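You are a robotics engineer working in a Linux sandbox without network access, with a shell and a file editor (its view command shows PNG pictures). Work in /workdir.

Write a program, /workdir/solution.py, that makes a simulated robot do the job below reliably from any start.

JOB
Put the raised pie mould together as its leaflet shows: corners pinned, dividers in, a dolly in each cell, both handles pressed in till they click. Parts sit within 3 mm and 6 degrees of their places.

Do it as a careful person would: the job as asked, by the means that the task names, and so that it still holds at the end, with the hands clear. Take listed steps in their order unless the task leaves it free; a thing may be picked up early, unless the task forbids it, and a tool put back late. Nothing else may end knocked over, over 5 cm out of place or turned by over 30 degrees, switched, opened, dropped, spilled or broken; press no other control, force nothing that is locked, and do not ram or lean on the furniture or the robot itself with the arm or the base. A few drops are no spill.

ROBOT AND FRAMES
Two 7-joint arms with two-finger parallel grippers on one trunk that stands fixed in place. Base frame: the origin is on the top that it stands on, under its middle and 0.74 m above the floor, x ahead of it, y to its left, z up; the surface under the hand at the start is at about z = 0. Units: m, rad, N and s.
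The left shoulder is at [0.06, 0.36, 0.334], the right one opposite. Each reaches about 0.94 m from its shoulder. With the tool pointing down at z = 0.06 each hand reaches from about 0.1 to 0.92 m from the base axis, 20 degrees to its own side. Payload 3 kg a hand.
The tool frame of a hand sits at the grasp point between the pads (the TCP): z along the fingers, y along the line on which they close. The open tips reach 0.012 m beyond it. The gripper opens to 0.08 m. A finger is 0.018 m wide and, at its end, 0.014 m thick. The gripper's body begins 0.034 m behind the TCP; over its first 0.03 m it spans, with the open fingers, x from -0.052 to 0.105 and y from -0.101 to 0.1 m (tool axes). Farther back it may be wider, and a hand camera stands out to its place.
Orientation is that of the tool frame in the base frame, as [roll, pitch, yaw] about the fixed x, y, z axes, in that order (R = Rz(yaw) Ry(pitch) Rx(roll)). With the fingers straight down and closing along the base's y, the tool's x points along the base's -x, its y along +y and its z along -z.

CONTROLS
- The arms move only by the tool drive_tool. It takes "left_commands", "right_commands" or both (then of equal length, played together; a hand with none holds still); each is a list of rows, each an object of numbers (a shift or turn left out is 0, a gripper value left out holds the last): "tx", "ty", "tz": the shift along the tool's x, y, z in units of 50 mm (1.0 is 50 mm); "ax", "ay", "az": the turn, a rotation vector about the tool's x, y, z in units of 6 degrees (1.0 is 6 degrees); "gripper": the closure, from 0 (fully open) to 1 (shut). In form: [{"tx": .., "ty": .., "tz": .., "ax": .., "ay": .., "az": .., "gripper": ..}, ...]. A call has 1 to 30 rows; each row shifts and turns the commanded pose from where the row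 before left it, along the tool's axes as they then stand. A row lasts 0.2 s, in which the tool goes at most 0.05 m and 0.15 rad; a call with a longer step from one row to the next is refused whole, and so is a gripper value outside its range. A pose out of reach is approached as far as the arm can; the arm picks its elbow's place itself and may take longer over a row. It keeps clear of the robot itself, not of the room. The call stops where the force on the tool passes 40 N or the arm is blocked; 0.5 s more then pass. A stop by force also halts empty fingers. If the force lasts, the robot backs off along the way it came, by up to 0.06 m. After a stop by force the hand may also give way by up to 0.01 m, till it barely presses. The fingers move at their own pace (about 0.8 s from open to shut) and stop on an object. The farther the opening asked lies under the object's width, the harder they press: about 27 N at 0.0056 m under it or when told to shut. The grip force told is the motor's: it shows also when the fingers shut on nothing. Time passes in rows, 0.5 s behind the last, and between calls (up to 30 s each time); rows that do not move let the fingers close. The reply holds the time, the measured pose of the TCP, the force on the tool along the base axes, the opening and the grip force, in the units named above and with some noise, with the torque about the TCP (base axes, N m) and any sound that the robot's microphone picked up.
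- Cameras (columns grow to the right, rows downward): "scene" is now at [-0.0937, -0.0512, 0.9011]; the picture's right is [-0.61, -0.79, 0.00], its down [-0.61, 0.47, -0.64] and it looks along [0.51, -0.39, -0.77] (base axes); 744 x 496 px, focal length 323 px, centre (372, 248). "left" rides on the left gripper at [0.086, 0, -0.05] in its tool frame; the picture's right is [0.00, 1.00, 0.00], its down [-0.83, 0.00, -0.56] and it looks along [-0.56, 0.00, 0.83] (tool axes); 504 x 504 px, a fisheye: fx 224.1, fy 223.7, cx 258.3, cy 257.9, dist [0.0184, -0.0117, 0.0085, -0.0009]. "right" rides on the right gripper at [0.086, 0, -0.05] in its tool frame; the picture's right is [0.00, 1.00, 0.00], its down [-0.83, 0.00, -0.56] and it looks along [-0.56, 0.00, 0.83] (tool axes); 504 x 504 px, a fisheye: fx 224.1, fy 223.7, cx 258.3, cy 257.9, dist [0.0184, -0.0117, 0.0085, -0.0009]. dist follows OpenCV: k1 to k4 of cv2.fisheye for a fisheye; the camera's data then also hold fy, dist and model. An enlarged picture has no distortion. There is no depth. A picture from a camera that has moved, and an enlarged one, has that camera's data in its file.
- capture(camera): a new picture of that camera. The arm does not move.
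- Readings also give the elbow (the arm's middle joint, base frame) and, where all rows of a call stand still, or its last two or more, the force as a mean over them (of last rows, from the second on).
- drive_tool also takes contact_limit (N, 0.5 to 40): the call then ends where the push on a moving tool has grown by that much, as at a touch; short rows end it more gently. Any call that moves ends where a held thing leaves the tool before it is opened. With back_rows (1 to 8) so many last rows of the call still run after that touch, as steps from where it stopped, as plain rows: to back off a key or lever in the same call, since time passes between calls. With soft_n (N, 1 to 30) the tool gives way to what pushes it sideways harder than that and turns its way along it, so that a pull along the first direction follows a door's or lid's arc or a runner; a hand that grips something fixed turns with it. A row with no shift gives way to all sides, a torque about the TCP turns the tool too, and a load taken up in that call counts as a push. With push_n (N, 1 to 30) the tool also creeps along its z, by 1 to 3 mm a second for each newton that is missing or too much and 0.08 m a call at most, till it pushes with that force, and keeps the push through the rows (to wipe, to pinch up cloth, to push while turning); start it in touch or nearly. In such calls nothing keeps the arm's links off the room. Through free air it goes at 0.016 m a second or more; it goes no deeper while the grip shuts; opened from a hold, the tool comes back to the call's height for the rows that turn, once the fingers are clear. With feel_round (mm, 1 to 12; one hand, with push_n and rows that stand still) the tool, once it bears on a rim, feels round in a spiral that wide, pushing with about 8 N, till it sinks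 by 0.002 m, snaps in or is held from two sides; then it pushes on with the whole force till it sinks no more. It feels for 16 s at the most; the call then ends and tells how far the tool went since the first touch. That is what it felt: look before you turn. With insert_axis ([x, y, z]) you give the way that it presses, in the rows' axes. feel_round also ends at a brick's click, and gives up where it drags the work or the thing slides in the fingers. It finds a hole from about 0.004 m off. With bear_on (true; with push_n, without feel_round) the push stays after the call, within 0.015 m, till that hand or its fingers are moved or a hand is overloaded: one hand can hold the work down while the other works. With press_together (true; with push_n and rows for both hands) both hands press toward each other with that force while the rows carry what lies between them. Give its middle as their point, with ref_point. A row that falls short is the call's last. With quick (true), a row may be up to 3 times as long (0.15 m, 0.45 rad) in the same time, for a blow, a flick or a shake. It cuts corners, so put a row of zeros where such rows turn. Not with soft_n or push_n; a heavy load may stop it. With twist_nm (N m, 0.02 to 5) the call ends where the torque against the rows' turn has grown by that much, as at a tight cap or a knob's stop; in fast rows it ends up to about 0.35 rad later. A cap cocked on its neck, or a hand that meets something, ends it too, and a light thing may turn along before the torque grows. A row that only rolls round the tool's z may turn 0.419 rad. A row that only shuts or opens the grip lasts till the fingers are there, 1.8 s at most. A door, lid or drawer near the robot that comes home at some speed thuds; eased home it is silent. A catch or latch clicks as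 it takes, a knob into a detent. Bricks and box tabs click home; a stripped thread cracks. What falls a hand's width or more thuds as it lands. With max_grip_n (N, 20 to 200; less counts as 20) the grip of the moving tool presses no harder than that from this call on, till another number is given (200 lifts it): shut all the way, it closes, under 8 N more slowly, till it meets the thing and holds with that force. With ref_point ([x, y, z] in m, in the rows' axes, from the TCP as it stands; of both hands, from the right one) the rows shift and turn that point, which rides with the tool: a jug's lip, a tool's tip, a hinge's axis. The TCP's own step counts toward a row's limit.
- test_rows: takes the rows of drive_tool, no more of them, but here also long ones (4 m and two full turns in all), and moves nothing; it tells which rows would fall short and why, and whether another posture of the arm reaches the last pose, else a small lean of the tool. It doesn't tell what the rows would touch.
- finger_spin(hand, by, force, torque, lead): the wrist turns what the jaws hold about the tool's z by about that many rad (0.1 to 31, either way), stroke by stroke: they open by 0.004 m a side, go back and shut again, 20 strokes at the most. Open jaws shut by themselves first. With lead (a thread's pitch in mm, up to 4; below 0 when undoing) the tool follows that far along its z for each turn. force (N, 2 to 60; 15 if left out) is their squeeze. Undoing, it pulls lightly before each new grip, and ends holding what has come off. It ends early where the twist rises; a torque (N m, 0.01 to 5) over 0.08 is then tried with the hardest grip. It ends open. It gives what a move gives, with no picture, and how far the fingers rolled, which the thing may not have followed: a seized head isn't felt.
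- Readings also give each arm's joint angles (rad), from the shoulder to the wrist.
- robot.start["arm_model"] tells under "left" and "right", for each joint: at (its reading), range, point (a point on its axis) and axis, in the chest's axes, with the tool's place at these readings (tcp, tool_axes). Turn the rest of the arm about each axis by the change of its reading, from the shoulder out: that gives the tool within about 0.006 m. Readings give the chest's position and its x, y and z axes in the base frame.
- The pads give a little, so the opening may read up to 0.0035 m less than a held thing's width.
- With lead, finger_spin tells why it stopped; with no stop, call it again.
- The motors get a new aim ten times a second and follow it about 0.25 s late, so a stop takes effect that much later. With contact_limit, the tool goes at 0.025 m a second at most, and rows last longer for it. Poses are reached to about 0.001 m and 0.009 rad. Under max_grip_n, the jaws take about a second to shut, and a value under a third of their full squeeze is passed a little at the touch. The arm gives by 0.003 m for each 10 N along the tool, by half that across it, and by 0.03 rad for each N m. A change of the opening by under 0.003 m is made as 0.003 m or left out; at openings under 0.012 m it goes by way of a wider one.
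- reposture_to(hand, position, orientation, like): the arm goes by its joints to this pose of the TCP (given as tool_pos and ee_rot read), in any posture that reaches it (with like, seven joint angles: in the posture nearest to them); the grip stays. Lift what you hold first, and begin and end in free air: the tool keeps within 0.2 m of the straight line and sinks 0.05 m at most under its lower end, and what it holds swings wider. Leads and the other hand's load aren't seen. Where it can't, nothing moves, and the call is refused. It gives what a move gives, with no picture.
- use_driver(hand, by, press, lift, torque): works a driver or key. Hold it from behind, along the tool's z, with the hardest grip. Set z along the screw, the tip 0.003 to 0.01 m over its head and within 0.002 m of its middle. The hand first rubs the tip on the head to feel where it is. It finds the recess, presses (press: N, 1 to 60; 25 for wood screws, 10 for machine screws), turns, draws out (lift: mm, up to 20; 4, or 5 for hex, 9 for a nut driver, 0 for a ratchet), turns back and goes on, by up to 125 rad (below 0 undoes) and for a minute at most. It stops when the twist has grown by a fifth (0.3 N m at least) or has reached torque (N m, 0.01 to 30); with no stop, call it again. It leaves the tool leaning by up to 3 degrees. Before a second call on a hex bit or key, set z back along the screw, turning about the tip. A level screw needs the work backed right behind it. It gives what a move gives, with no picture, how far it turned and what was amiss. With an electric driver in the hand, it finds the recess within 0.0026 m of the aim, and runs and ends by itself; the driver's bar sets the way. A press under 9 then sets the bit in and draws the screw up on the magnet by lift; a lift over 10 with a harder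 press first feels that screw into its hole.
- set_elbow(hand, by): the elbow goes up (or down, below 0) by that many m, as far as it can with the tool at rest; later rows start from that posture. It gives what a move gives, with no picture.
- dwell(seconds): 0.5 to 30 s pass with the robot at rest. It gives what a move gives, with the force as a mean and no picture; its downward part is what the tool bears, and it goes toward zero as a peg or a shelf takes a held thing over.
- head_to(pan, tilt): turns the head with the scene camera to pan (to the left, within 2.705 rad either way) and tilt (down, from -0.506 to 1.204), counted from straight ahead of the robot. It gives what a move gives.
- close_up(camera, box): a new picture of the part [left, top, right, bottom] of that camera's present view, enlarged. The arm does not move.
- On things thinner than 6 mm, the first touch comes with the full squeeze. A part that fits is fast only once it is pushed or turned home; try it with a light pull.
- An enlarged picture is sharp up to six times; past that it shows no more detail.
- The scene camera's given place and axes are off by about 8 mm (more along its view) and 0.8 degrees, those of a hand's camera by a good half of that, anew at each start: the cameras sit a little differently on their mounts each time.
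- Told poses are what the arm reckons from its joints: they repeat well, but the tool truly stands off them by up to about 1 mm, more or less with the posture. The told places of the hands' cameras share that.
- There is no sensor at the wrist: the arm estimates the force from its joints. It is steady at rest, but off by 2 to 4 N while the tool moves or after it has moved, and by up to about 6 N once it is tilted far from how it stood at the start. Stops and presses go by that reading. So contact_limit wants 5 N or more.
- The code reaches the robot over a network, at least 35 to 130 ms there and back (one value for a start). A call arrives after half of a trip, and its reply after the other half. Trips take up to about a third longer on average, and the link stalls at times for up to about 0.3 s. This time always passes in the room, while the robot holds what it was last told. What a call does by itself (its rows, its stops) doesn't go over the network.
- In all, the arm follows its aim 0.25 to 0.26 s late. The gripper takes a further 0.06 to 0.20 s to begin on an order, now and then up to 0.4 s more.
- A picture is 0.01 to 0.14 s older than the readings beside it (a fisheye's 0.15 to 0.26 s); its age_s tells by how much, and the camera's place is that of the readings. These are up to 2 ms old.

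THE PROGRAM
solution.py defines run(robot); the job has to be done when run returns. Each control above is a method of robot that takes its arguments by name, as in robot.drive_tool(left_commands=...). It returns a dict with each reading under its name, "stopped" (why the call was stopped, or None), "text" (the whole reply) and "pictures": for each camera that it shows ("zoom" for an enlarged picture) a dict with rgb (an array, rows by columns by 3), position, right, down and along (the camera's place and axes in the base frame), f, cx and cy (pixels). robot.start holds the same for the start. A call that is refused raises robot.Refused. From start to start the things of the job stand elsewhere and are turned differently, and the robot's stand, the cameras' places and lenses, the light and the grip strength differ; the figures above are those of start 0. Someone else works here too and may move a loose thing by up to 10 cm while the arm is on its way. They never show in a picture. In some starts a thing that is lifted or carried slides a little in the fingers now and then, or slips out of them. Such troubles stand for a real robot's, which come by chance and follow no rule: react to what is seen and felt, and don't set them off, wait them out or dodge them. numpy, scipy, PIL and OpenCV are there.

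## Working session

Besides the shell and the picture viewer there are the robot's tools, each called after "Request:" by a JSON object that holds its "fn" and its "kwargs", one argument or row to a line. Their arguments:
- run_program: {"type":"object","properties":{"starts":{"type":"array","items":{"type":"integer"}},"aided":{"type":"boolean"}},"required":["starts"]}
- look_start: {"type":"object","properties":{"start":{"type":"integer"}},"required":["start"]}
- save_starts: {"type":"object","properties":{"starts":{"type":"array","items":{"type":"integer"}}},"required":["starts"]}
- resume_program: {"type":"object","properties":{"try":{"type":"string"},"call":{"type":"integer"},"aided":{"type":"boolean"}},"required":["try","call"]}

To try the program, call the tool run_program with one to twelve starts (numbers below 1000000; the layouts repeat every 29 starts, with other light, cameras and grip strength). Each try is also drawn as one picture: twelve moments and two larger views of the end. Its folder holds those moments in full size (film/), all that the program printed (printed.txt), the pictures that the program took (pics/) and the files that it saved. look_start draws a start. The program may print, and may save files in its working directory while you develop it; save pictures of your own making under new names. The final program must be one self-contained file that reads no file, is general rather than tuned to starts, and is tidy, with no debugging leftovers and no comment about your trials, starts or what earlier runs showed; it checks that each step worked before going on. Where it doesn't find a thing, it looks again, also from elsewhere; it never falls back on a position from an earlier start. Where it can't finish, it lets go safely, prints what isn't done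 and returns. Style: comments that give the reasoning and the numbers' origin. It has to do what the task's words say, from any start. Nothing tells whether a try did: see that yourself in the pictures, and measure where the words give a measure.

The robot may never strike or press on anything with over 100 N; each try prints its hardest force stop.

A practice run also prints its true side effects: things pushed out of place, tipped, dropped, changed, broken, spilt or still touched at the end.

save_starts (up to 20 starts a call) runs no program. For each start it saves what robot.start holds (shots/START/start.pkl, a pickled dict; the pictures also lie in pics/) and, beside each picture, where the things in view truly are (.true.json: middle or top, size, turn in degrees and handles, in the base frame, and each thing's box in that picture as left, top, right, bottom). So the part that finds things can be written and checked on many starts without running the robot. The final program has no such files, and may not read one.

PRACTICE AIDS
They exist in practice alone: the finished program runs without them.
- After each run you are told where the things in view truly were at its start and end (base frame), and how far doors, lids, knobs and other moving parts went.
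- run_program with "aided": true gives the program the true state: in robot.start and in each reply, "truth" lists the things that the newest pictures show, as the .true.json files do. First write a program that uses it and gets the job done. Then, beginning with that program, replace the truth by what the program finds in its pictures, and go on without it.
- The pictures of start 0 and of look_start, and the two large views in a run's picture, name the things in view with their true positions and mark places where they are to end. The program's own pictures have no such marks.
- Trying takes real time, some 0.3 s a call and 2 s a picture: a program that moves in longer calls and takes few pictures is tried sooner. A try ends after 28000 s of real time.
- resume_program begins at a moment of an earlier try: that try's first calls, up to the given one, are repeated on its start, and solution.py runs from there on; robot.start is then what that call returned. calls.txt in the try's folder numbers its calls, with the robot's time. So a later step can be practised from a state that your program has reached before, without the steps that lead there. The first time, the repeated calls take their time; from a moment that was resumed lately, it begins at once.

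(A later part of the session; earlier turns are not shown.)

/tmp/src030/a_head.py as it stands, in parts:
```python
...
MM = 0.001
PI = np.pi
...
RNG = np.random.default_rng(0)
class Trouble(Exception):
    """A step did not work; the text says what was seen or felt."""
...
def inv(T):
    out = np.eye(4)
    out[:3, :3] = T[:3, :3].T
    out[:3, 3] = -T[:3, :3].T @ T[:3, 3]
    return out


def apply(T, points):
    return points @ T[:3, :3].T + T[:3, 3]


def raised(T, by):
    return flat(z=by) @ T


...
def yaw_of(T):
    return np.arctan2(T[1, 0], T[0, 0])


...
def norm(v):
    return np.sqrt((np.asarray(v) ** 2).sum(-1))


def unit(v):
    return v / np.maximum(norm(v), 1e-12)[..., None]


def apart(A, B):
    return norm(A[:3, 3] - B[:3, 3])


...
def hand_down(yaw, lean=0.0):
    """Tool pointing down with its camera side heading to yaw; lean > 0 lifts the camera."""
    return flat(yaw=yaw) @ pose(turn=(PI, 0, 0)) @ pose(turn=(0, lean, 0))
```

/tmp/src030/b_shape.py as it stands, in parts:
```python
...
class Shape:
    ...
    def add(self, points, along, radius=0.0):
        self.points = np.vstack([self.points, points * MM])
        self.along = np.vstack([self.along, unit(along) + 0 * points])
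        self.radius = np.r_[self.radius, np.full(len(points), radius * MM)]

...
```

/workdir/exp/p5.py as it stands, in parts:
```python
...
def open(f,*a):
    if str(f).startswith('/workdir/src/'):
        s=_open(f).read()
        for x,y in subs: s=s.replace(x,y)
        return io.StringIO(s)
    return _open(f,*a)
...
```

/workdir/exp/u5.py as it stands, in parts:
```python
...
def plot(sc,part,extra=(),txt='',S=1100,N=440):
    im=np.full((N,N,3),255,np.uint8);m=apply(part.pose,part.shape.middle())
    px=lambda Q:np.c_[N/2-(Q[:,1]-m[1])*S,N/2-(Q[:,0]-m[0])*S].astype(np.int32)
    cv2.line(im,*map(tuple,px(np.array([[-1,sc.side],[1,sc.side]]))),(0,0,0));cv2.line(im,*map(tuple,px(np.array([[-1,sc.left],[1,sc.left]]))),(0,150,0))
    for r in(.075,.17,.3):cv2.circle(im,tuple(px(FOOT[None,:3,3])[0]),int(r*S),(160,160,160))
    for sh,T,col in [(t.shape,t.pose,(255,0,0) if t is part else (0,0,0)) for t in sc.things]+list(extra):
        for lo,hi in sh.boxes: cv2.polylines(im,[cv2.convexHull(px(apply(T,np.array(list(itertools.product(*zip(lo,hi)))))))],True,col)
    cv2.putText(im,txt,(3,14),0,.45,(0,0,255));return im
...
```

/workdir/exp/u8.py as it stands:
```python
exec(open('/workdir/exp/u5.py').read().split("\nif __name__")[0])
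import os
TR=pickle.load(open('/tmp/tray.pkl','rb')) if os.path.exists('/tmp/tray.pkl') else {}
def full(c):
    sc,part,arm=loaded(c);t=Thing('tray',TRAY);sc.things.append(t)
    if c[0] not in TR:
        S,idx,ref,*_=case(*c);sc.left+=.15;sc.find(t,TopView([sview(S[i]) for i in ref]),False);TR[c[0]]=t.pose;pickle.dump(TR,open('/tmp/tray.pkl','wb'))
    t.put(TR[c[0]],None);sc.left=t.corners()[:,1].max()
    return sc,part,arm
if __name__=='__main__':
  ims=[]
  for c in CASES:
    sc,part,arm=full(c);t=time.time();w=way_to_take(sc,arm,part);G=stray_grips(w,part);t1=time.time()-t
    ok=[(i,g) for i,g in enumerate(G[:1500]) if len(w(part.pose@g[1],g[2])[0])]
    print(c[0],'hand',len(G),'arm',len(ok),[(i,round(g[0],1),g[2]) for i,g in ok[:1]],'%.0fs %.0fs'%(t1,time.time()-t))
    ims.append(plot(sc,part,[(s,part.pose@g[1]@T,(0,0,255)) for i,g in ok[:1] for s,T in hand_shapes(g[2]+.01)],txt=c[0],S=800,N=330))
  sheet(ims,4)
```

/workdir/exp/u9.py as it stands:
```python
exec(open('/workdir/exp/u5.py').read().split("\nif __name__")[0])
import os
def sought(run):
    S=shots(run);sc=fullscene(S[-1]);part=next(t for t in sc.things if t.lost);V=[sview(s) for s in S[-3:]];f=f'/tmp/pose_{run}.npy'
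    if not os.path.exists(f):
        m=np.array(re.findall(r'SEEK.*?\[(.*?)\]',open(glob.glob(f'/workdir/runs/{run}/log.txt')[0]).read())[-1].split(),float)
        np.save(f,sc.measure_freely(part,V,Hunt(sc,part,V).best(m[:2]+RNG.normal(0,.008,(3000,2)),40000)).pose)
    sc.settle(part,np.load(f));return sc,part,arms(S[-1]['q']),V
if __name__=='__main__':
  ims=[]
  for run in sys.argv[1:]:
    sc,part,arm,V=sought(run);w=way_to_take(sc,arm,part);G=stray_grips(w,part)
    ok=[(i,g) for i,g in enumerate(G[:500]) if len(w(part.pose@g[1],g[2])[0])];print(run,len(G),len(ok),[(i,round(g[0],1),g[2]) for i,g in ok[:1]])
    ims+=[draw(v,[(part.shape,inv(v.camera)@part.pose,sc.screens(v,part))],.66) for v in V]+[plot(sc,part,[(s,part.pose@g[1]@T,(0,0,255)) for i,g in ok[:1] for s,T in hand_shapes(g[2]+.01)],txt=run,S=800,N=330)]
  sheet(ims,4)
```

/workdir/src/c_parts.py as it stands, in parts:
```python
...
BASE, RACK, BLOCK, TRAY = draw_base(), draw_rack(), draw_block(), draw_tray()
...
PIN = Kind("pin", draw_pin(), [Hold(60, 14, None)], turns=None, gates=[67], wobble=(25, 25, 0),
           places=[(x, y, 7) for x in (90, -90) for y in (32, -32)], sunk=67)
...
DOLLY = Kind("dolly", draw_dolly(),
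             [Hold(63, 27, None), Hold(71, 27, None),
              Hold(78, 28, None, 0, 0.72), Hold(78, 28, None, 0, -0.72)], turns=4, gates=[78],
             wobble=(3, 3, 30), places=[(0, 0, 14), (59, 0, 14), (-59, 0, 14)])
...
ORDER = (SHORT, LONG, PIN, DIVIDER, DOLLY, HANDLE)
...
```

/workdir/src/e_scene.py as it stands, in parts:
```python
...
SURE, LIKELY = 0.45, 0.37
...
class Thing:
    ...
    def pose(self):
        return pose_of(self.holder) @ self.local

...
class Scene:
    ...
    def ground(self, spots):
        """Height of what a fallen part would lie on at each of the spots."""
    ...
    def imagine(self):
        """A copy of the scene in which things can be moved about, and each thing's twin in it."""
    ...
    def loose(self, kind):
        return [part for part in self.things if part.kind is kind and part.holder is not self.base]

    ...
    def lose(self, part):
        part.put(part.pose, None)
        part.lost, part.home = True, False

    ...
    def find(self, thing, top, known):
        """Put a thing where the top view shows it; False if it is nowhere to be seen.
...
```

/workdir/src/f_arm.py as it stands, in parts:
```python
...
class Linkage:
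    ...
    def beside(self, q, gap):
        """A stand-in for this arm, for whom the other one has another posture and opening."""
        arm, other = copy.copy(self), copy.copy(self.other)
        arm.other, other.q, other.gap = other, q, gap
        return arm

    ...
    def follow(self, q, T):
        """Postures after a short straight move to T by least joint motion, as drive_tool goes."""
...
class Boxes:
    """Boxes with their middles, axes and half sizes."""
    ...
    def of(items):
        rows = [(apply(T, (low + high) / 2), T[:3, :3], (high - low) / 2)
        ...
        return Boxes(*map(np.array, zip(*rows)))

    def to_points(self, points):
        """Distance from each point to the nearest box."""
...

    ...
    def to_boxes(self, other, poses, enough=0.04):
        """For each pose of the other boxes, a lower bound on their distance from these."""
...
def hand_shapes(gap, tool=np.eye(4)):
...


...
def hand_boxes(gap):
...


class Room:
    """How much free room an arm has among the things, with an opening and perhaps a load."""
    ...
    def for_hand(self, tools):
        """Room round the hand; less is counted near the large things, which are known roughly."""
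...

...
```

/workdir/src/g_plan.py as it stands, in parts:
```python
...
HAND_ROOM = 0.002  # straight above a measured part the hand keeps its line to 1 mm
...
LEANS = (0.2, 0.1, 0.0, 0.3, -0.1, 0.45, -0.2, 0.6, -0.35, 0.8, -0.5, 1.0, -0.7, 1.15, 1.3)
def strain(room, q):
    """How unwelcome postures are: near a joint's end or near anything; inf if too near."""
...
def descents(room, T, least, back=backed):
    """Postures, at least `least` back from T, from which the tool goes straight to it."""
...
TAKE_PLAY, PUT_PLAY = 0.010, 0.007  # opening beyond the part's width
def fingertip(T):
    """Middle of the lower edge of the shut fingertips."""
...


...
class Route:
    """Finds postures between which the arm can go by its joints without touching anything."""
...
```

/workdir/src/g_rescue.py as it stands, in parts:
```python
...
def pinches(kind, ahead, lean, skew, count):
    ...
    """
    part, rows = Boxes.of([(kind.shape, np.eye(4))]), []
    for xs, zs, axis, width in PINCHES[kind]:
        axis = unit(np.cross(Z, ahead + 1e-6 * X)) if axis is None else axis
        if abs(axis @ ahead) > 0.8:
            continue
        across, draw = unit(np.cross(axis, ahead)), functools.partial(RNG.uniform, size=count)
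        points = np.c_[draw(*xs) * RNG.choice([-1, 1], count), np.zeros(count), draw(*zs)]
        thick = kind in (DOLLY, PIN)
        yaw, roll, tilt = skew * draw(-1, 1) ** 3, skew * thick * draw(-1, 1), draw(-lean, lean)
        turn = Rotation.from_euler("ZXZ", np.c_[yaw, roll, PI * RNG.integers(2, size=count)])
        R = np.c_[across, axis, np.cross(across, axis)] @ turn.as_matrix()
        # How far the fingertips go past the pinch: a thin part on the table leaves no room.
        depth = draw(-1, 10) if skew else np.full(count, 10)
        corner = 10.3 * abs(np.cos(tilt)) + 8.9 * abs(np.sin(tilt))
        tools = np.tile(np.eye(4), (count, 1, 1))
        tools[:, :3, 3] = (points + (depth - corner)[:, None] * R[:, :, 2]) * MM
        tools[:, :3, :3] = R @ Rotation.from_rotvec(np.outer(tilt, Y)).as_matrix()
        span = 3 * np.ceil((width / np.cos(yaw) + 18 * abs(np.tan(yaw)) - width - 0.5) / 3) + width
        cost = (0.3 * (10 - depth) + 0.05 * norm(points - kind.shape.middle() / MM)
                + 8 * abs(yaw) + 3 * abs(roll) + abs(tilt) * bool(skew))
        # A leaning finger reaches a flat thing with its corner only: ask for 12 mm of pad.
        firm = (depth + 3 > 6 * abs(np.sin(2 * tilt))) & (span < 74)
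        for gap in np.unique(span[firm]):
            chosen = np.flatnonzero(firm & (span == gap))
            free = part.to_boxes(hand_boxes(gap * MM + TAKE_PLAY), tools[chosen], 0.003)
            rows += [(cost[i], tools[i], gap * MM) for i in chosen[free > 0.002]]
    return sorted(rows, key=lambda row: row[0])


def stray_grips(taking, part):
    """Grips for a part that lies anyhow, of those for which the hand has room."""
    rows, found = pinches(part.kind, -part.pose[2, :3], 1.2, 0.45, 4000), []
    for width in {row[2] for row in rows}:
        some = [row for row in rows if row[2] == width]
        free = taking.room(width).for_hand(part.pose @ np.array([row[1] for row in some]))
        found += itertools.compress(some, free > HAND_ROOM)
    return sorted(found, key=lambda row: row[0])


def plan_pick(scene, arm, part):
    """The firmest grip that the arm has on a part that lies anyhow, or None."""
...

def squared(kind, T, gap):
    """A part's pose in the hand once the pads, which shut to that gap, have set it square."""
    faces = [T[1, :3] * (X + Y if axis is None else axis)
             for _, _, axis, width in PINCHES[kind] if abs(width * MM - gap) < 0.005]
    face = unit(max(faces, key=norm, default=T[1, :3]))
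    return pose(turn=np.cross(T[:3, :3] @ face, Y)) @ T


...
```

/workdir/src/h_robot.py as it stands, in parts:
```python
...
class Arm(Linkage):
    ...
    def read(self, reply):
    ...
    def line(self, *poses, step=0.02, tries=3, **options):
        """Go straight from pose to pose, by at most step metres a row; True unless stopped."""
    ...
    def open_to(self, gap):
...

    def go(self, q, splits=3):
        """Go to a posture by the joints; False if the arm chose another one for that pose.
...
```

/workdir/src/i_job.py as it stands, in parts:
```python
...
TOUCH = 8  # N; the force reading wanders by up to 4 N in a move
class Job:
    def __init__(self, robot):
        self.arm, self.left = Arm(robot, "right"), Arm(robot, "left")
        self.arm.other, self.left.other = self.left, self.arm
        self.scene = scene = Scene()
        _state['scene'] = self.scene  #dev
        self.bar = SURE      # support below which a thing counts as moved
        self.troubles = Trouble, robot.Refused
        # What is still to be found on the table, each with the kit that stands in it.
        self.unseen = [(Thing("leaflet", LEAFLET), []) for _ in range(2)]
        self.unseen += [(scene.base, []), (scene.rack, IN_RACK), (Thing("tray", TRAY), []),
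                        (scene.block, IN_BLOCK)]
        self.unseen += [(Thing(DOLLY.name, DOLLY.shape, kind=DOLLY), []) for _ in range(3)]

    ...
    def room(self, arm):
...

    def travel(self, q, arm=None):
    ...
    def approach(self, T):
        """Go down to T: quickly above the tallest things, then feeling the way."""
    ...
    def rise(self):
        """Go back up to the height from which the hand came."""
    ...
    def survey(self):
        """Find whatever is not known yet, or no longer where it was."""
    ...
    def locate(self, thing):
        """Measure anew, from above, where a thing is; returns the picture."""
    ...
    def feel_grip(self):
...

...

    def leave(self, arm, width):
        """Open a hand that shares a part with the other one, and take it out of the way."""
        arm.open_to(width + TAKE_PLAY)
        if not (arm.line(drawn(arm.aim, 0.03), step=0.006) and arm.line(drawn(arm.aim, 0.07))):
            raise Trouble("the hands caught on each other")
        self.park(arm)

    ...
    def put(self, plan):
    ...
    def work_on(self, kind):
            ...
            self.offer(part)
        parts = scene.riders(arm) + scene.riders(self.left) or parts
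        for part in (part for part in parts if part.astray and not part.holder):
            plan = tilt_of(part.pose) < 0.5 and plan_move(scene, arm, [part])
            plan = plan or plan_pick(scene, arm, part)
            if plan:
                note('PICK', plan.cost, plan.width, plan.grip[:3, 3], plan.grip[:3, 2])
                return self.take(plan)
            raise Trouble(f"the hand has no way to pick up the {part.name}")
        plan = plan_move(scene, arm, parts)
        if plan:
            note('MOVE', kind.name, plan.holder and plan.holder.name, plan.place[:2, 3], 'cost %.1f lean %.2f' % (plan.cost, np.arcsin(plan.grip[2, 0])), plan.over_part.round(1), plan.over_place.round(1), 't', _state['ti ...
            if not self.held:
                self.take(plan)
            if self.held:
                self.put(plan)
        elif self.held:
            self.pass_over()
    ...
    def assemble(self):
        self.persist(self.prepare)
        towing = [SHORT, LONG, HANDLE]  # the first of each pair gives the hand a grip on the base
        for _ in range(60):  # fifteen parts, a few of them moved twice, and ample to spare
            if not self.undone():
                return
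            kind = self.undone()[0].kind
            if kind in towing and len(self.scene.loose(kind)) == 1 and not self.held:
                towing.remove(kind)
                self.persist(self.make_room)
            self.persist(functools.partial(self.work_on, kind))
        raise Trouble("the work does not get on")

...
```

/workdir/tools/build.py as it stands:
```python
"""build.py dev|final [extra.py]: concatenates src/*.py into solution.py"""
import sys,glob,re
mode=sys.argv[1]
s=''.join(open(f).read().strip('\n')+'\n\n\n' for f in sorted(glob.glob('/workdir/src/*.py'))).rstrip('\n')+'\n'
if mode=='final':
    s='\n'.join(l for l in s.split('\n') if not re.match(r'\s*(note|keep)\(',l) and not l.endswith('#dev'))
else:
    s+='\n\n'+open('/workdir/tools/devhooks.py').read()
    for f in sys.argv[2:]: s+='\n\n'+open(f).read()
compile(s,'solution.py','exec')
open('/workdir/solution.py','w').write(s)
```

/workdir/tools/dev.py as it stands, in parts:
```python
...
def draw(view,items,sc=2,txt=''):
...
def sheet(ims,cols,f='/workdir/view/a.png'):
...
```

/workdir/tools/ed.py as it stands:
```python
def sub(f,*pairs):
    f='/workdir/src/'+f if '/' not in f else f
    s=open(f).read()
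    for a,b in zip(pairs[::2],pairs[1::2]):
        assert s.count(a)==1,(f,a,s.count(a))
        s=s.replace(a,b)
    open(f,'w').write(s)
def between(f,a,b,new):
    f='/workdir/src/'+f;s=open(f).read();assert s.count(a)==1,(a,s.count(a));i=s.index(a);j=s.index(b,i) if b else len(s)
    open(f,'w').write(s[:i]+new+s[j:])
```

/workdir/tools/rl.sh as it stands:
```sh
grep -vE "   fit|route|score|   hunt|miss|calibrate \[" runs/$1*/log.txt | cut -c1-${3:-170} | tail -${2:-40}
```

```bash
cd /workdir && sh tools/rl.sh 034 30
```

```text
[0] CASE 020_start125:8:short wall 60.0 60.0
[7] find tray 1.7812513209770064 [0.357 0.171] 0.061918589749753686
[10] SEEK short wall [ 0.32  -0.459  0.014] [ 0.229 -0.969 -0.091] 0.5864828617784679 300.5290184303251
[10] PICK 4.280224468835474 0.07100000000000001 [ 0.006 -0.01   0.034] [-0.413  0.911 -0.006]
[12]    pinch [-0.433  0.356 -2.955] [-0.2  1.3  1.3]
[12]    gap 0.0678 [0.6 0.4 3.1]
[13] HOLD short wall [ 0.519 -0.017 -0.266  0.   ] [0.027 0.006 0.018] 0.49 160
[13] PASS 2.4248488962673322 0.028 [-0.038 -0.     0.022] [0.996 0.087 0.   ]
[16] refused [ 0.698 -0.035 -0.716  2.789  2.414 -0.281 -1.18 ] [ 0.435 -0.178 -0.166  2.359  1.832  0.548 -1.775]
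[16] refused [ 0.698 -0.035 -0.716  2.789  2.414 -0.281 -1.18 ] [ 0.566 -0.107 -0.441  2.574  2.123  0.134 -1.477]
[17] HOLD short wall [-2.48  -0.714  0.879  0.   ] [-0.002 -0.004 -0.   ] 0.67 150
[18]    left sees [-1.559  1.33  -1.26 ] 0.5310032628769145
[18]    gap 0.0278 [0.6 2.3 1.8]
[21] HOLD short wall [-0.1    0.869  1.227  0.   ] [-0.005 -0.012 -0.003] 0.40 156
[21] MOVE short wall base [-0.09  0.  ] cost 2.3 lean 0.45 [-0.4 -0.8  0.5  2.3  0.8  1.5  1.8] [-1.7 -1.4  1.3  2.8  1.4  1.9  0.4] t 159.6
[23]    gap 0.004 [-0.2  0.9 -0.5]
[26]    seat [ 0.446  0.251 -1.3  ] [-0.3  0.8  0.7]
[27] cpu 37.40709081
```

```bash
cd /workdir && python - <<'EOF'
exec(open('tools/ed.py').read())
sub('g_rescue.py','''def squared(''','''def pushed(room, part, T, step):
    """Yield the tool's and the part's pose as shut fingers push it along, while both have room.

    The fingers are slippery, so they push square to the surface that they meet; the part gives
    way as if its weight rested on all its edges alike.
    """
    P, points, hand = part.pose, part.shape.points[::4], hand_boxes(0)
    gyration = apply(P, points)[:, :2].var(0).sum()
    # Its pose is known to 2 mm, so some of its points seem to lie within what it touches.
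    sunk = [(room.small.to_points(apply(raised(P, 0.002), points)) == 0).sum() + 6]
    while room.for_hand(T[None])[0] > HAND_ROOM and sunk[-1] <= sunk[0]:
        yield T, P
        T, world = pose(step) @ T, apply(P, points)
        gaps = hand.to_points(apply(inv(raised(T, -0.002)), world[:, None] + 1e-4 * np.array([0 * X, X, Y])))
        i = gaps[:, 0].argmin()
        normal = np.r_[gaps[i, 1:] - gaps[i, 0], 0] / 1e-4
        if gaps[i, 0] < 0.003:
            middle = apply(P, part.shape.middle())
            moment = np.cross(world[i] - middle, normal)[2]
            push = (0.003 - gaps[i, 0]) / (normal @ normal + moment ** 2 / gyration + 0.1)
            P = pose(middle + push * normal, push * moment / gyration * Z) @ pose(-middle) @ P
            sunk.append((room.small.to_points(apply(raised(P, 0.002), points)) == 0).sum())
            if room.large.to_points(world).min() == 0 or world[:, 0].min() < min(-step[0] * 99, 0.02):
                return


def plan_nudge(scene, arm, part):
    """(posture, start, end) of a push with the shut fingers that gives the hand room at a part."""
    around, beyond = Room(scene, arm, 0), Room(scene, arm, 0, without=part)
    points, count = apply(part.pose, part.shape.points), 6000
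    tips = RNG.uniform(points.min(0) - 0.025, points.max(0) + (0.025, 0.025, -0.002), (count, 3))
    tips[:, 2] = np.maximum(tips[:, 2], scene.ground(tips) + 0.003)
    tools = map(hand_down, RNG.uniform(-PI, PI, count), RNG.choice(LEANS, count))
    tools = np.array([pose(tip - fingertip(T)) @ T for tip, T in zip(tips, tools)])
    gap = Boxes.of([(part.shape, part.pose)]).to_boxes(hand_boxes(0), tools)
    later, twin = scene.imagine()
    found = []
    for T in tools[(gap > 0.003) & (gap < 0.01) & (around.for_hand(tools) > HAND_ROOM)]:
        step = 0.002 * unit((points[RNG.integers(len(points))] - fingertip(T)) * (X + Y))
        over, cost = descents(around, T, 0.05)
        way = list(itertools.islice(pushed(beyond, part, T, step), RNG.integers(15, 45) * bool(len(over))))
        q = over
        for tool, _ in way[::5] + way[-1:]:
            q = arm.follow(q, tool)
            cost = np.maximum(cost, strain(beyond, q))
        if np.isfinite(cost).any() and norm(apply(way[-1][1], part.shape.points) - points).max() > 0.01:
            twin[part].put(way[-1][1], None)
            pick = plan_pick(later, arm, twin[part])
            # Where no one push is enough, any push gives the next one a new chance.
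            found.append((0.3 * cost.min() + (pick.cost if pick else 99), over[cost.argmin()], T, way[-1][0]))
            note('      nudge', found[-1][0], len(way), (way[-1][1] - part.pose)[:2, 3], yaw_of(way[-1][1] @ inv(part.pose)))
            if len(found) == 25:
                break
    if not found:
        raise Trouble(f"the hand has no way to get at the {part.name}")
    return min(found, key=lambda row: row[0])[1:]


def squared(''')
sub('i_job.py','''    def leave(self, arm, width):''','''    def nudge(self, part):
        """Push a fallen part some way along with the shut fingers, and see where it ends."""
        arm = self.arm
        self.nudges += 1
        if self.nudges > 12:
            raise Trouble(f"the {part.name} lies where the hand has no grip on it")
        over, start, end = plan_nudge(self.scene, arm, part)
        note('NUDGE', fingertip(start), (end - start)[:2, 3], start[:3, 2])
        arm.open_to(0)
        self.travel(over)
        self.locate(part)
        self.approach(raised(start, 0.004))
        low = fingertip(start)[2] < self.scene.ground(fingertip(start)[None])[0] + 0.004
        arm.line(raised(start, -0.008 * low), step=0.002, contact_limit=6)
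        self.scene.lose(part)
        way = (end - start)[:3, 3]
        arm.line(pose(way) @ arm.tool, contact_limit=TOUCH + 2)
        arm.line(pose(-0.004 * unit(way)) @ arm.aim)
        self.rise()
        self.survey()

    def leave(self, arm, width):''','''        self.bar = SURE      # support''','''        self.nudges = 0
        self.bar = SURE      # support''',
'''            raise Trouble(f"the hand has no way to pick up the {part.name}")
        plan =''','''            # Its fellows may be in the way; they go first, unless it is in theirs.
            parts = [other for other in parts if not other.astray]
            base = Boxes.of([(BASE, scene.base.pose)])
            if not parts or base.to_points(apply(part.pose, part.shape.points) * (X + Y)).min() < 0.02:
                return self.nudge(part)
        plan =''',"        for _ in range(60):  # fifteen parts, a few of them moved twice, and ample to spare","        for _ in range(100):  # fifteen parts, a few of them moved twice, and ample to spare")
EOF
cat > exp/v2.py <<'EOF'
exec(open('/workdir/exp/u9.py').read().split("\nif __name__")[0])
exec(open('/workdir/exp/u8.py').read().split("\nif __name__")[0].split('\n',1)[1])
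def note(*a):
    if 'nudge' in a[0]: L.append(round(a[1],1))
ims=[]
for c in sys.argv[1:]:
    sc,part,arm=(sought(c)[:3] if c[:3]>'024' else full(next(k for k in CASES if k[0]==c)));L=[];t=time.time()
    print(c,bool(plan_pick(sc,arm,part)),end=' ')
    try:
        q,A,B=plan_nudge(sc,arm,part);print(np.sort(L),'%.0fs'%(time.time()-t))
        P=list(itertools.islice(pushed(Room(sc,arm,0,without=part),part,A,.002*unit((B-A)[:3,3])),round(apart(A,B)/.002)+1))[-1][1]
        ims.append(plot(sc,part,[(s,T,(0,0,255)) for s,T in hand_shapes(0,A)]+[(part.shape,P,(0,150,0))],txt=c,S=800,N=330))
    except Trouble as e: print(e)
sheet(ims,4)
EOF
ls -d runs/02[5-8]*; OMP_NUM_THREADS=1 timeout 570 python exp/v2.py $(basename runs/02[5-8]_start138) 020_start122 019_start100 2>&1 | tail
```

```text
runs/025_start125
runs/026_start131
runs/027_start138
runs/028_start95
027_start138 False [99.4] 2s
Traceback (most recent call last):
  File "/workdir/exp/v2.py", line 7, in <module>
    sc,part,arm=(sought(c)[:3] if c[:3]>'024' else full(next(k for k in CASES if k[0]==c)));L=[];t=time.time()
                                                   ~~~~^^^^^^^^^^^^^^^^^^^^^^^^^^^^^^^^^^^
  File "<string>", line 4, in full
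  File "<string>", line 4, in loaded
IndexError: only integers, slices (`:`), ellipsis (`...`), numpy.newaxis (`None`) and integer or boolean arrays are valid indices
```

View /workdir/view/a.png

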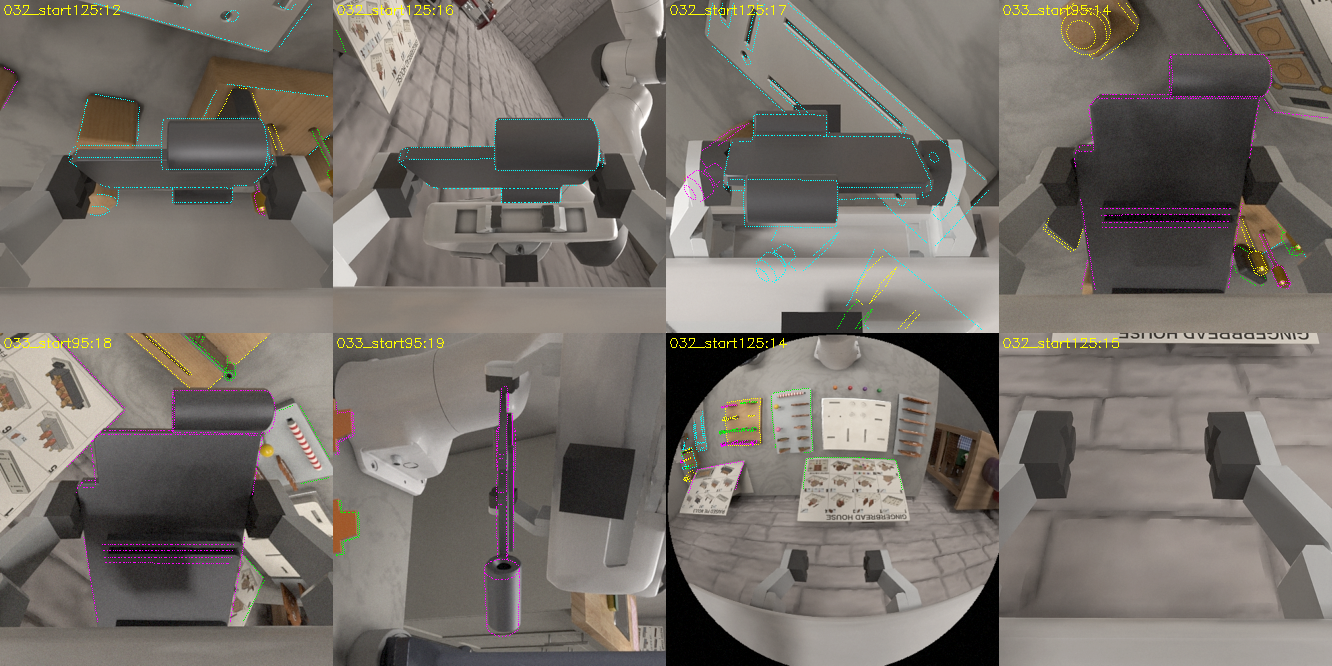

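```bash
cd /workdir && python - <<'EOF'
exec(open('tools/ed.py').read())
between('g_rescue.py','def plan_nudge(','        step = 0.002 * unit(','''def beside(scene, room, part, count=4000):
    """Yield random poses of the shut hand with its tips just beside a part."""
    points, boxes = apply(part.pose, part.shape.points), Boxes.of([(part.shape, part.pose)])
    hands = [hand_down(yaw, lean) for yaw, lean in RNG.normal((0, 0.15), (9, 0.5), (count, 2))]
    tools = np.array([pose(-fingertip(T)) @ T for T in hands])
    offsets = tools[:, :3, 3].copy()
    for _ in range(60):
        tips = RNG.uniform(points.min(0) - 0.025, points.max(0) + (0.025, 0.025, -0.002), (count, 3))
        tips[:, 2] = np.maximum(tips[:, 2], scene.ground(tips) + 0.003)
        tools[:, :3, 3] = tips + offsets
        near = tools[abs(boxes.to_boxes(room.hand, tools, 0.01) - 0.006) < 0.003]
        yield from near[room.for_hand(near) > HAND_ROOM]


def plan_nudge(scene, arm, part):
    """(posture, start, end) of a push with the shut fingers that gives the hand room at a part."""
    around, beyond = Room(scene, arm, 0), Room(scene, arm, 0, without=part)
    points, found = apply(part.pose, part.shape.points), []
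    later, twin = scene.imagine()
    for T in itertools.islice(beside(scene, around, part), 1500):
''')
EOF
sed -i 's/P=list/PP=list/; s/(part.shape,P,/(part.shape,PP,/' exp/v2.py; OMP_NUM_THREADS=1 timeout 570 python exp/v2.py 027_start138 020_start122 019_start100 2>&1 | tail
```

```text
027_start138 False [99.2 99.3 99.4] 16s
020_start122 False [  7.2  12.   13.1  99.6  99.7  99.7  99.8 100.  100.  100.1 100.3 100.3] 23s
019_start100 False [ 7.6  7.8  8.4  8.6  8.8  9.9 10.4 99.1 99.1 99.2 99.2 99.2 99.2 99.2 99.3 99.3 99.3 99.4 99.5 99.5 99.5 99.6 99.6 99.8 99.8] 33s
```

View /workdir/view/a.png

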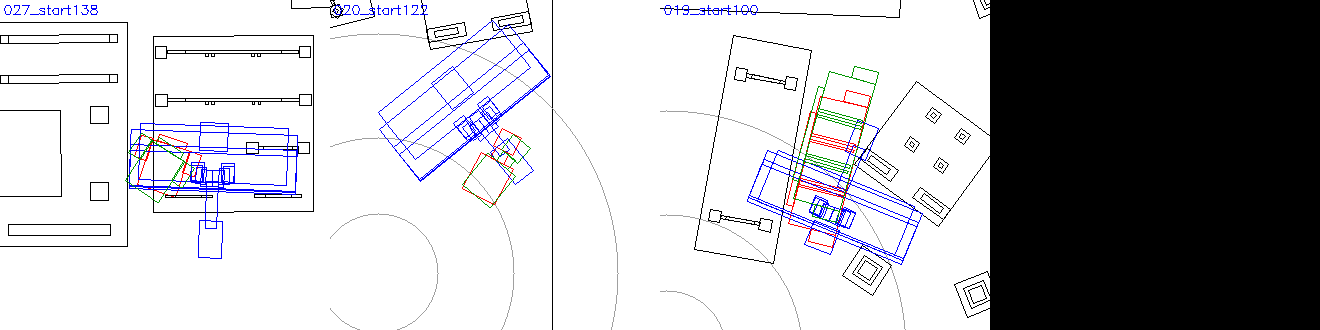

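```bash
cd /workdir && python - <<'EOF'
exec(open('tools/ed.py').read())
sub('g_rescue.py','''        thick = kind in (DOLLY, PIN)
        yaw, roll, tilt = skew * draw(-1, 1) ** 3, skew * thick * draw(-1, 1), draw(-lean, lean)
''','''        yaw, roll, tilt = (most * draw(-1, 1) * draw(0, 1) for most in (skew, skew, lean))
''','''        span = 3 * np.ceil((width / np.cos(yaw) + 18 * abs(np.tan(yaw)) - width - 0.5) / 3) + width
''','''        askew = np.hypot(yaw, roll)
        span = width + 3 * np.ceil((width / np.cos(askew) + 18 * np.tan(askew) - width - 1.5) / 3)
''','''                + 8 * abs(yaw) + 3 * abs(roll) + abs(tilt) * bool(skew))
        # A leaning finger reaches a flat thing with its corner only: ask for 12 mm of pad.
        firm = (depth + 3 > 6 * abs(np.sin(2 * tilt))) & (span < 74)
''','''                + 7 * askew + abs(tilt))
        # A leaning finger reaches a flat thing with its corner only: ask for 12 mm of either pad.
        firm = (depth + 3 - width / 2 * abs(roll) > 6 * abs(np.sin(2 * tilt))) & (span < 76)
''',"hand_boxes(gap * MM + TAKE_PLAY)","hand_boxes(min(gap * MM + TAKE_PLAY, 0.08))","1.2, 0.45, 4000)","1.4, 0.6, 6000)")
EOF
cat > exp/x10.py <<'EOF'
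_put=Job.put;_done=set()
def _dropping(self,plan):
    arm,part=self.arm,plan.part
    R=_state.setdefault('R',np.random.default_rng(int(abs(self.scene.rack.pose[:2,3]).sum()*1e7)))
    if part.kind not in _done and part.kind.name in DROPS and (R.random()<.6 or len(self.scene.loose(part.kind))==1):
        _done.add(part.kind);mode='lift'
        if R.random()<.5:
            mode='transit';path=[arm.q]+Route(self.room(arm),arm.q,plan.over_place).find();k=R.integers(len(path)-1)
            for q in path[1:k+1]+[path[k]+R.random()*(path[k+1]-path[k])]: arm.go(q)
            arm.over=None
        else: arm.line(raised(arm.aim,-R.uniform(0,max(part.pose[2,3]-.06,0))))
        note('DROP',part.name,mode,part.pose[:3,3],_state['time']);arm.open_to(part.width+.008);arm.open_to(0);self.feel_grip()
    return _put(self,plan)
Job.put=_dropping
DROPS=[k.name for k in ORDER]
EOF
cat > exp/v3.py <<'EOF'
exec(open('/workdir/exp/u9.py').read().split("\nif __name__")[0])
sc,part,arm,V=sought('027_start138');t=time.time();p=plan_pick(sc,arm,part);print(p and (p.cost,p.width,p.grip),time.time()-t)
EOF
OMP_NUM_THREADS=1 python exp/v3.py | tail -5; python tools/build.py dev exp/x10.py
```

```text
None 0.6536726951599121
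```

Request:
{"fn": "run_program", "kwargs": {
  "starts": [128,129,132,134,135,136]
}}

```text
start 128: the program ran to its end; ended at 584 s after 247 calls; force stops 0; side effects: none; picture: runs/035_start128/film.png
truly, at the start (base frame, m): mould base middle [0.148, -0.677, 0.007], turned 118.0 degrees; long mould wall middle [0.346, -0.211, 0.044], turned -93.0 degrees; short mould wall middle [0.29, -0.152, 0.044], turned -93.0 degrees; copper divider middle [0.23, -0.149, 0.048], turned -93.0 degrees; long mould wall middle [0.406, -0.215, 0.044], turned -93.0 degrees; short mould wall middle [0.283, -0.264, 0.044], turned -93.0 degrees; copper divider middle [0.224, -0.261, 0.048], turned -93.0 degrees; corner pin middle [0.39, -0.731, 0.048], turned -91.0 degrees; corner pin middle [0.388, -0.774, 0.048], turned -91.0 degrees; corner pin middle [0.436, -0.731, 0.048], turned -91.0 degrees; corner pin middle [0.435, -0.774, 0.048], turned -91.0 degrees; pie dolly middle [0.259, -0.456, 0.045], turned 167.0 degrees; pie dolly middle [0.326, -0.545, 0.045], turned 99.0 degrees; pie dolly middle [0.398, -0.636, 0.045], turned -147.0 degrees; mould handle middle [0.345, -0.71, 0.043], turned -1.0 degrees; mould handle middle [0.344, -0.792, 0.043], turned -1.0 degrees
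truly, at the end (base frame, m): mould base middle [0.148, -0.677, 0.007], turned 118.0 degrees; long mould wall middle [0.346, -0.211, 0.044], turned -93.0 degrees; short mould wall middle [0.708, 0.034, 0.004], turned 1.0 degrees; copper divider middle [0.23, -0.149, 0.048], turned -93.0 degrees; long mould wall middle [0.406, -0.215, 0.044], turned -93.0 degrees; short mould wall middle [0.191, -0.757, 0.04], turned 28.0 degrees; copper divider middle [0.224, -0.261, 0.048], turned -93.0 degrees; corner pin middle [0.39, -0.731, 0.048], turned -91.0 degrees; corner pin middle [0.388, -0.774, 0.048], turned -91.0 degrees; corner pin middle [0.436, -0.731, 0.048], turned -91.0 degrees; corner pin middle [0.435, -0.774, 0.048], turned -91.0 degrees; pie dolly middle [0.259, -0.456, 0.045], turned 167.0 degrees; pie dolly middle [0.326, -0.545, 0.045], turned 99.0 degrees; pie dolly middle [0.398, -0.636, 0.045], turned -147.0 degrees; mould handle middle [0.345, -0.71, 0.043], turned -1.0 degrees; mould handle middle [0.344, -0.792, 0.043], turned -1.0 degrees
Looking again, because the short wall has slipped out of the fingers.
Looking again, because the hand has no way to get at the short wall.
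Looking again, because the hand has no way to get at the short wall.
Looking again, because the fingers met something at the short wall.
Looking again, because the hand has no way to get at the short wall.
Looking again, because the hand has no way to get at the short wall.
Not finished, because the hand has no way to get at the short wall. Not in place: 1 x short wall, 2 x long wall, 4 x pin, 2 x divider, 3 x dolly, 2 x handle.

start 129: the program ran to its end; ended at 769 s after 432 calls; force stops 0; side effects: none; picture: runs/035_start129/film.png
truly, at the start (base frame, m): mould base middle [0.318, -0.467, 0.007], turned -9.0 degrees; long mould wall middle [0.323, -0.184, 0.044], turned -87.0 degrees; short mould wall middle [0.26, -0.132, 0.044], turned -87.0 degrees; copper divider middle [0.2, -0.135, 0.048], turned -87.0 degrees; long mould wall middle [0.383, -0.181, 0.044], turned -87.0 degrees; short mould wall middle [0.266, -0.244, 0.044], turned -87.0 degrees; copper divider middle [0.206, -0.247, 0.048], turned -87.0 degrees; corner pin middle [0.32, -0.668, 0.048], turned -126.0 degrees; corner pin middle [0.294, -0.702, 0.048], turned -126.0 degrees; corner pin middle [0.358, -0.694, 0.048], turned -126.0 degrees; corner pin middle [0.331, -0.729, 0.048], turned -126.0 degrees; pie dolly middle [0.163, -0.612, 0.045], turned 56.0 degrees; pie dolly middle [0.134, -0.749, 0.045], turned 114.0 degrees; pie dolly middle [0.506, -0.765, 0.045], turned 19.0 degrees; mould handle middle [0.295, -0.626, 0.043], turned -36.0 degrees; mould handle middle [0.247, -0.692, 0.043], turned -36.0 degrees
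truly, at the end (base frame, m): mould base middle [0.323, -0.543, 0.007], turned -9.0 degrees; long mould wall middle [0.318, -0.575, 0.04], turned 171.0 degrees; short mould wall middle [0.411, -0.556, 0.04], turned -98.0 degrees; copper divider middle [0.193, -0.145, 0.048], turned -84.0 degrees; long mould wall middle [0.377, -0.18, 0.044], turned -84.0 degrees; short mould wall middle [0.234, -0.529, 0.04], turned 81.0 degrees; copper divider middle [0.207, -0.256, 0.048], turned -84.0 degrees; corner pin middle [0.32, -0.668, 0.048], turned -126.0 degrees; corner pin middle [0.294, -0.702, 0.048], turned -126.0 degrees; corner pin middle [0.358, -0.694, 0.048], turned -126.0 degrees; corner pin middle [0.331, -0.729, 0.048], turned -126.0 degrees; pie dolly middle [0.163, -0.612, 0.045], turned 56.0 degrees; pie dolly middle [0.134, -0.749, 0.045], turned 114.0 degrees; pie dolly middle [0.506, -0.765, 0.045], turned 19.0 degrees; mould handle middle [0.295, -0.626, 0.043], turned -36.0 degrees; mould handle middle [0.247, -0.692, 0.043], turned -36.0 degrees
Looking again, because the short wall has slipped out of the fingers.
Looking again, because the left hand met the short wall too early.
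Looking again, because the long wall has slipped out of the fingers.
Looking again, because the long wall is not where it was.
Looking again, because the rack is not where it was.
Looking again, because the fingers shut to 0.0 mm on the long wall.
Looking again, because the fingers shut to 0.0 mm on the long wall.
Looking again, because the fingers shut to 0.0 mm on the long wall.
Looking again, because the fingers shut to 0.0 mm on the long wall.
Not finished, because the fingers shut to 0.0 mm on the long wall. Not in place: 1 x long wall, 4 x pin, 2 x divider, 3 x dolly, 2 x handle.

start 132: the program ran to its end; ended at 409 s after 229 calls; force stops 0; side effects: none; picture: runs/035_start132/film.png
truly, at the start (base frame, m): mould base middle [0.35, -0.507, 0.007], turned -100.0 degrees; long mould wall middle [0.328, -0.232, 0.044], turned -95.0 degrees; short mould wall middle [0.273, -0.171, 0.044], turned -95.0 degrees; copper divider middle [0.214, -0.165, 0.048], turned -95.0 degrees; long mould wall middle [0.388, -0.238, 0.044], turned -95.0 degrees; short mould wall middle [0.263, -0.282, 0.044], turned -95.0 degrees; copper divider middle [0.203, -0.277, 0.048], turned -95.0 degrees; corner pin middle [0.397, -0.739, 0.048], turned -110.0 degrees; corner pin middle [0.381, -0.779, 0.048], turned -110.0 degrees; corner pin middle [0.441, -0.754, 0.048], turned -110.0 degrees; corner pin middle [0.424, -0.795, 0.048], turned -110.0 degrees; pie dolly middle [0.155, -0.585, 0.045], turned 146.0 degrees; pie dolly middle [0.051, -0.735, 0.045], turned 131.0 degrees; pie dolly middle [0.188, -0.458, 0.045], turned -39.0 degrees; mould handle middle [0.362, -0.705, 0.043], turned -20.0 degrees; mould handle middle [0.333, -0.782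, 0.043], turned -20.0 degrees
truly, at the end (base frame, m): mould base middle [0.35, -0.507, 0.007], turned -100.0 degrees; long mould wall middle [0.361, -0.243, 0.039], turned -99.0 degrees; short mould wall middle [0.334, -0.596, 0.04], turned 170.0 degrees; copper divider middle [0.229, -0.165, 0.048], turned -99.0 degrees; long mould wall middle [0.398, -0.249, 0.044], turned -99.0 degrees; short mould wall middle [0.366, -0.419, 0.04], turned 169.0 degrees; copper divider middle [0.211, -0.276, 0.048], turned -99.0 degrees; corner pin middle [0.397, -0.739, 0.048], turned -110.0 degrees; corner pin middle [0.381, -0.779, 0.048], turned -110.0 degrees; corner pin middle [0.441, -0.754, 0.048], turned -110.0 degrees; corner pin middle [0.424, -0.795, 0.048], turned -110.0 degrees; pie dolly middle [0.155, -0.585, 0.045], turned 146.0 degrees; pie dolly middle [0.051, -0.735, 0.045], turned 131.0 degrees; pie dolly middle [0.188, -0.458, 0.045], turned -39.0 degrees; mould handle middle [0.362, -0.705, 0.043], turned -20.0 degrees; mould handle middle [0.333, -0.782, 0.043], turned -20.0 degrees
Looking again, because the short wall has slipped out of the fingers.
Looking again, because the long wall has slipped out of the fingers.
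Looking again, because the hand met something on its way down.
Looking again, because the fingers shut to 0.0 mm on the long wall.
Looking again, because the hand has no way to move a long wall.
Looking again, because the hand met something on its way down.
Not finished, because the hand has no way to move a long wall. Not in place: 2 x long wall, 4 x pin, 2 x divider, 3 x dolly, 2 x handle.

start 134: the program ran to its end; ended at 313 s after 167 calls; force stops 0; side effects: mould end is still touched; picture: runs/035_start134/film.png
truly, at the start (base frame, m): mould base middle [0.353, -0.497, 0.007], turned -179.0 degrees; long mould wall middle [0.259, -0.141, 0.044], turned -121.0 degrees; short mould wall middle [0.236, -0.063, 0.044], turned -121.0 degrees; copper divider middle [0.184, -0.032, 0.048], turned -121.0 degrees; long mould wall middle [0.31, -0.172, 0.044], turned -121.0 degrees; short mould wall middle [0.179, -0.159, 0.044], turned -121.0 degrees; copper divider middle [0.127, -0.129, 0.048], turned -121.0 degrees; corner pin middle [0.434, -0.656, 0.048], turned -101.0 degrees; corner pin middle [0.424, -0.699, 0.048], turned -101.0 degrees; corner pin middle [0.479, -0.664, 0.048], turned -101.0 degrees; corner pin middle [0.47, -0.707, 0.048], turned -101.0 degrees; pie dolly middle [0.141, -0.486, 0.045], turned 12.0 degrees; pie dolly middle [0.312, -0.333, 0.045], turned 36.0 degrees; mould handle middle [0.393, -0.629, 0.043], turned -11.0 degrees; mould handle middle [0.378, -0.709, 0.043], turned -11.0 degrees; pie mould leaflet middle [0.618, -0.356, 0.133], turned -89.0 degrees
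truly, at the end (base frame, m): mould base middle [0.366, -0.497, 0.007], turned -179.0 degrees; long mould wall middle [0.259, -0.141, 0.044], turned -121.0 degrees; short mould wall middle [0.42, 0.36, 0.607], turned 0.0 degrees; copper divider middle [0.185, -0.031, 0.048], turned -120.0 degrees; long mould wall middle [0.311, -0.171, 0.044], turned -121.0 degrees; short mould wall middle [0.456, -0.495, 0.04], turned 91.0 degrees; copper divider middle [0.127, -0.127, 0.048], turned -121.0 degrees; corner pin middle [0.434, -0.656, 0.048], turned -101.0 degrees; corner pin middle [0.424, -0.699, 0.048], turned -101.0 degrees; corner pin middle [0.479, -0.664, 0.048], turned -101.0 degrees; corner pin middle [0.47, -0.707, 0.048], turned -101.0 degrees; pie dolly middle [0.141, -0.486, 0.045], turned 12.0 degrees; pie dolly middle [0.312, -0.333, 0.045], turned 36.0 degrees; pie dolly middle [0.118, -0.67, 0.045], turned 11.0 degrees; mould handle middle [0.393, -0.629, 0.043], turned -11.0 degrees; mould handle middle [0.378, -0.709, 0.043], turned -11.0 degrees
Looking again, because the short wall has slipped out of the fingers.
Looking again, because the left hand has no way to hand back the short wall.
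Looking again, because the left hand has no way to hand back the short wall.
Looking again, because the left hand has no way to hand back the short wall.
Looking again, because the left hand has no way to hand back the short wall.
Looking again, because the left hand has no way to hand back the short wall.
Not finished, because the left hand has no way to hand back the short wall. Not in place: 1 x short wall, 2 x long wall, 4 x pin, 2 x divider, 3 x dolly, 2 x handle.

start 135: the program ran to its end; ended at 571 s after 330 calls; force stops 0; side effects: none; picture: runs/035_start135/film.png
truly, at the start (base frame, m): mould base middle [0.304, -0.428, 0.007], turned -10.0 degrees; long mould wall middle [0.292, -0.186, 0.044], turned -97.0 degrees; short mould wall middle [0.239, -0.123, 0.044], turned -97.0 degrees; copper divider middle [0.179, -0.116, 0.048], turned -97.0 degrees; long mould wall middle [0.351, -0.194, 0.044], turned -97.0 degrees; short mould wall middle [0.225, -0.234, 0.044], turned -97.0 degrees; copper divider middle [0.166, -0.227, 0.048], turned -97.0 degrees; corner pin middle [0.368, -0.593, 0.048], turned -79.0 degrees; corner pin middle [0.375, -0.636, 0.048], turned -79.0 degrees; corner pin middle [0.414, -0.584, 0.048], turned -79.0 degrees; corner pin middle [0.421, -0.627, 0.048], turned -79.0 degrees; pie dolly middle [0.598, -0.654, 0.045], turned -90.0 degrees; pie dolly middle [0.121, -0.519, 0.045], turned 91.0 degrees; mould handle middle [0.32, -0.582, 0.043], turned 11.0 degrees; mould handle middle [0.336, -0.662, 0.043], turned 11.0 degrees; pin block middle [0.374, -0.614, 0.016], turned -79.0 degrees
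truly, at the end (base frame, m): mould base middle [0.342, -0.478, 0.007], turned 8.0 degrees; long mould wall middle [0.346, -0.51, 0.04], turned -172.0 degrees; short mould wall middle [0.431, -0.466, 0.04], turned -82.0 degrees; copper divider middle [0.179, -0.116, 0.048], turned -97.0 degrees; long mould wall middle [0.315, -0.19, 0.026], turned -97.0 degrees; short mould wall middle [0.252, -0.49, 0.04], turned 97.0 degrees; copper divider middle [0.165, -0.227, 0.048], turned -97.0 degrees; corner pin middle [0.368, -0.593, 0.048], turned -79.0 degrees; corner pin middle [0.375, -0.636, 0.048], turned -79.0 degrees; corner pin middle [0.414, -0.584, 0.048], turned -79.0 degrees; corner pin middle [0.421, -0.627, 0.048], turned -79.0 degrees; pie dolly middle [0.076, -0.588, 0.045], turned 19.0 degrees; pie dolly middle [0.598, -0.654, 0.045], turned -90.0 degrees; pie dolly middle [0.121, -0.519, 0.045], turned 91.0 degrees; mould handle middle [0.32, -0.582, 0.043], turned 11.0 degrees; mould handle middle [0.336, -0.662, 0.043], turned 11.0 degrees
Looking again, because the short wall has slipped out of the fingers.
Looking again, because the long wall has slipped out of the fingers.
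Looking again, because the long wall is not under the fingers.
Looking again, because the long wall is not under the fingers.
Looking again, because the long wall is not under the fingers.
Looking again, because the long wall is not under the fingers.
Looking again, because the long wall is not under the fingers.
Not finished, because the long wall is not under the fingers. Not in place: 1 x long wall, 4 x pin, 2 x divider, 3 x dolly, 2 x handle.

start 136: the program ran to its end; ended at 1049 s after 568 calls; force stops 0; side effects: mould divider is still touched; picture: runs/035_start136/film.png
truly, at the start (base frame, m): mould base middle [0.226, -0.31, 0.007], turned 93.0 degrees; long mould wall middle [0.413, -0.025, 0.044], turned -100.0 degrees; short mould wall middle [0.364, 0.041, 0.044], turned -100.0 degrees; copper divider middle [0.305, 0.051, 0.048], turned -100.0 degrees; long mould wall middle [0.472, -0.036, 0.044], turned -100.0 degrees; short mould wall middle [0.344, -0.07, 0.044], turned -100.0 degrees; copper divider middle [0.285, -0.059, 0.048], turned -100.0 degrees; corner pin middle [0.422, -0.555, 0.048], turned -103.0 degrees; corner pin middle [0.411, -0.597, 0.048], turned -103.0 degrees; corner pin middle [0.467, -0.565, 0.048], turned -103.0 degrees; corner pin middle [0.456, -0.607, 0.048], turned -103.0 degrees; pie dolly middle [0.382, -0.439, 0.045], turned -119.0 degrees; pie dolly middle [0.243, -0.528, 0.045], turned -130.0 degrees; pie dolly middle [0.391, -0.304, 0.045], turned -122.0 degrees; mould handle middle [0.383, -0.526, 0.043], turned -13.0 degrees; mould handle middle [0.364, -0.606, 0.043], turned -13.0 degrees
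truly, at the end (base frame, m): mould base middle [0.281, -0.263, 0.007], turned 93.0 degrees; long mould wall middle [0.313, -0.261, 0.04], turned -87.0 degrees; short mould wall middle [0.276, -0.173, 0.04], turned -177.0 degrees; copper divider middle [0.415, 0.349, 0.58], turned 178.0 degrees; long mould wall middle [0.249, -0.264, 0.04], turned 93.0 degrees; short mould wall middle [0.285, -0.353, 0.04], turned -178.0 degrees; copper divider middle [0.285, -0.059, 0.048], turned -100.0 degrees; corner pin middle [0.308, -0.171, 0.049], turned -44.0 degrees; corner pin middle [0.317, -0.351, 0.049], turned 160.0 degrees; corner pin middle [0.245, -0.174, 0.049], turned -110.0 degrees; corner pin middle [0.253, -0.354, 0.049], turned -147.0 degrees; pie dolly middle [0.382, -0.439, 0.045], turned -119.0 degrees; pie dolly middle [0.243, -0.528, 0.045], turned -130.0 degrees; pie dolly middle [0.391, -0.304, 0.045], turned -122.0 degrees; mould handle middle [0.383, -0.526, 0.043], turned -13.0 degrees; mould handle middle [0.364, -0.605, 0.043], turned -13.0 degrees
Looking again, because the short wall has slipped out of the fingers.
Looking again, because the fingers shut to 0.0 mm on the short wall.
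Looking again, because the long wall has slipped out of the fingers.
Looking again, because the base is not where it was.
Looking again, because the pin has slipped out of the fingers.
Looking again, because the divider has slipped out of the fingers.
Looking again, because the hands have no way to pass the divider.
Looking again, because the hands have no way to pass the divider.
Looking again, because the left hand has no way to hand back the divider.
Looking again, because the left hand has no way to hand back the divider.
Looking again, because the left hand has no way to hand back the divider.
Looking again, because the left hand has no way to hand back the divider.
Looking again, because the left hand has no way to hand back the divider.
Not finished, because the left hand has no way to hand back the divider. Not in place: 2 x divider, 3 x dolly, 2 x handle.
```

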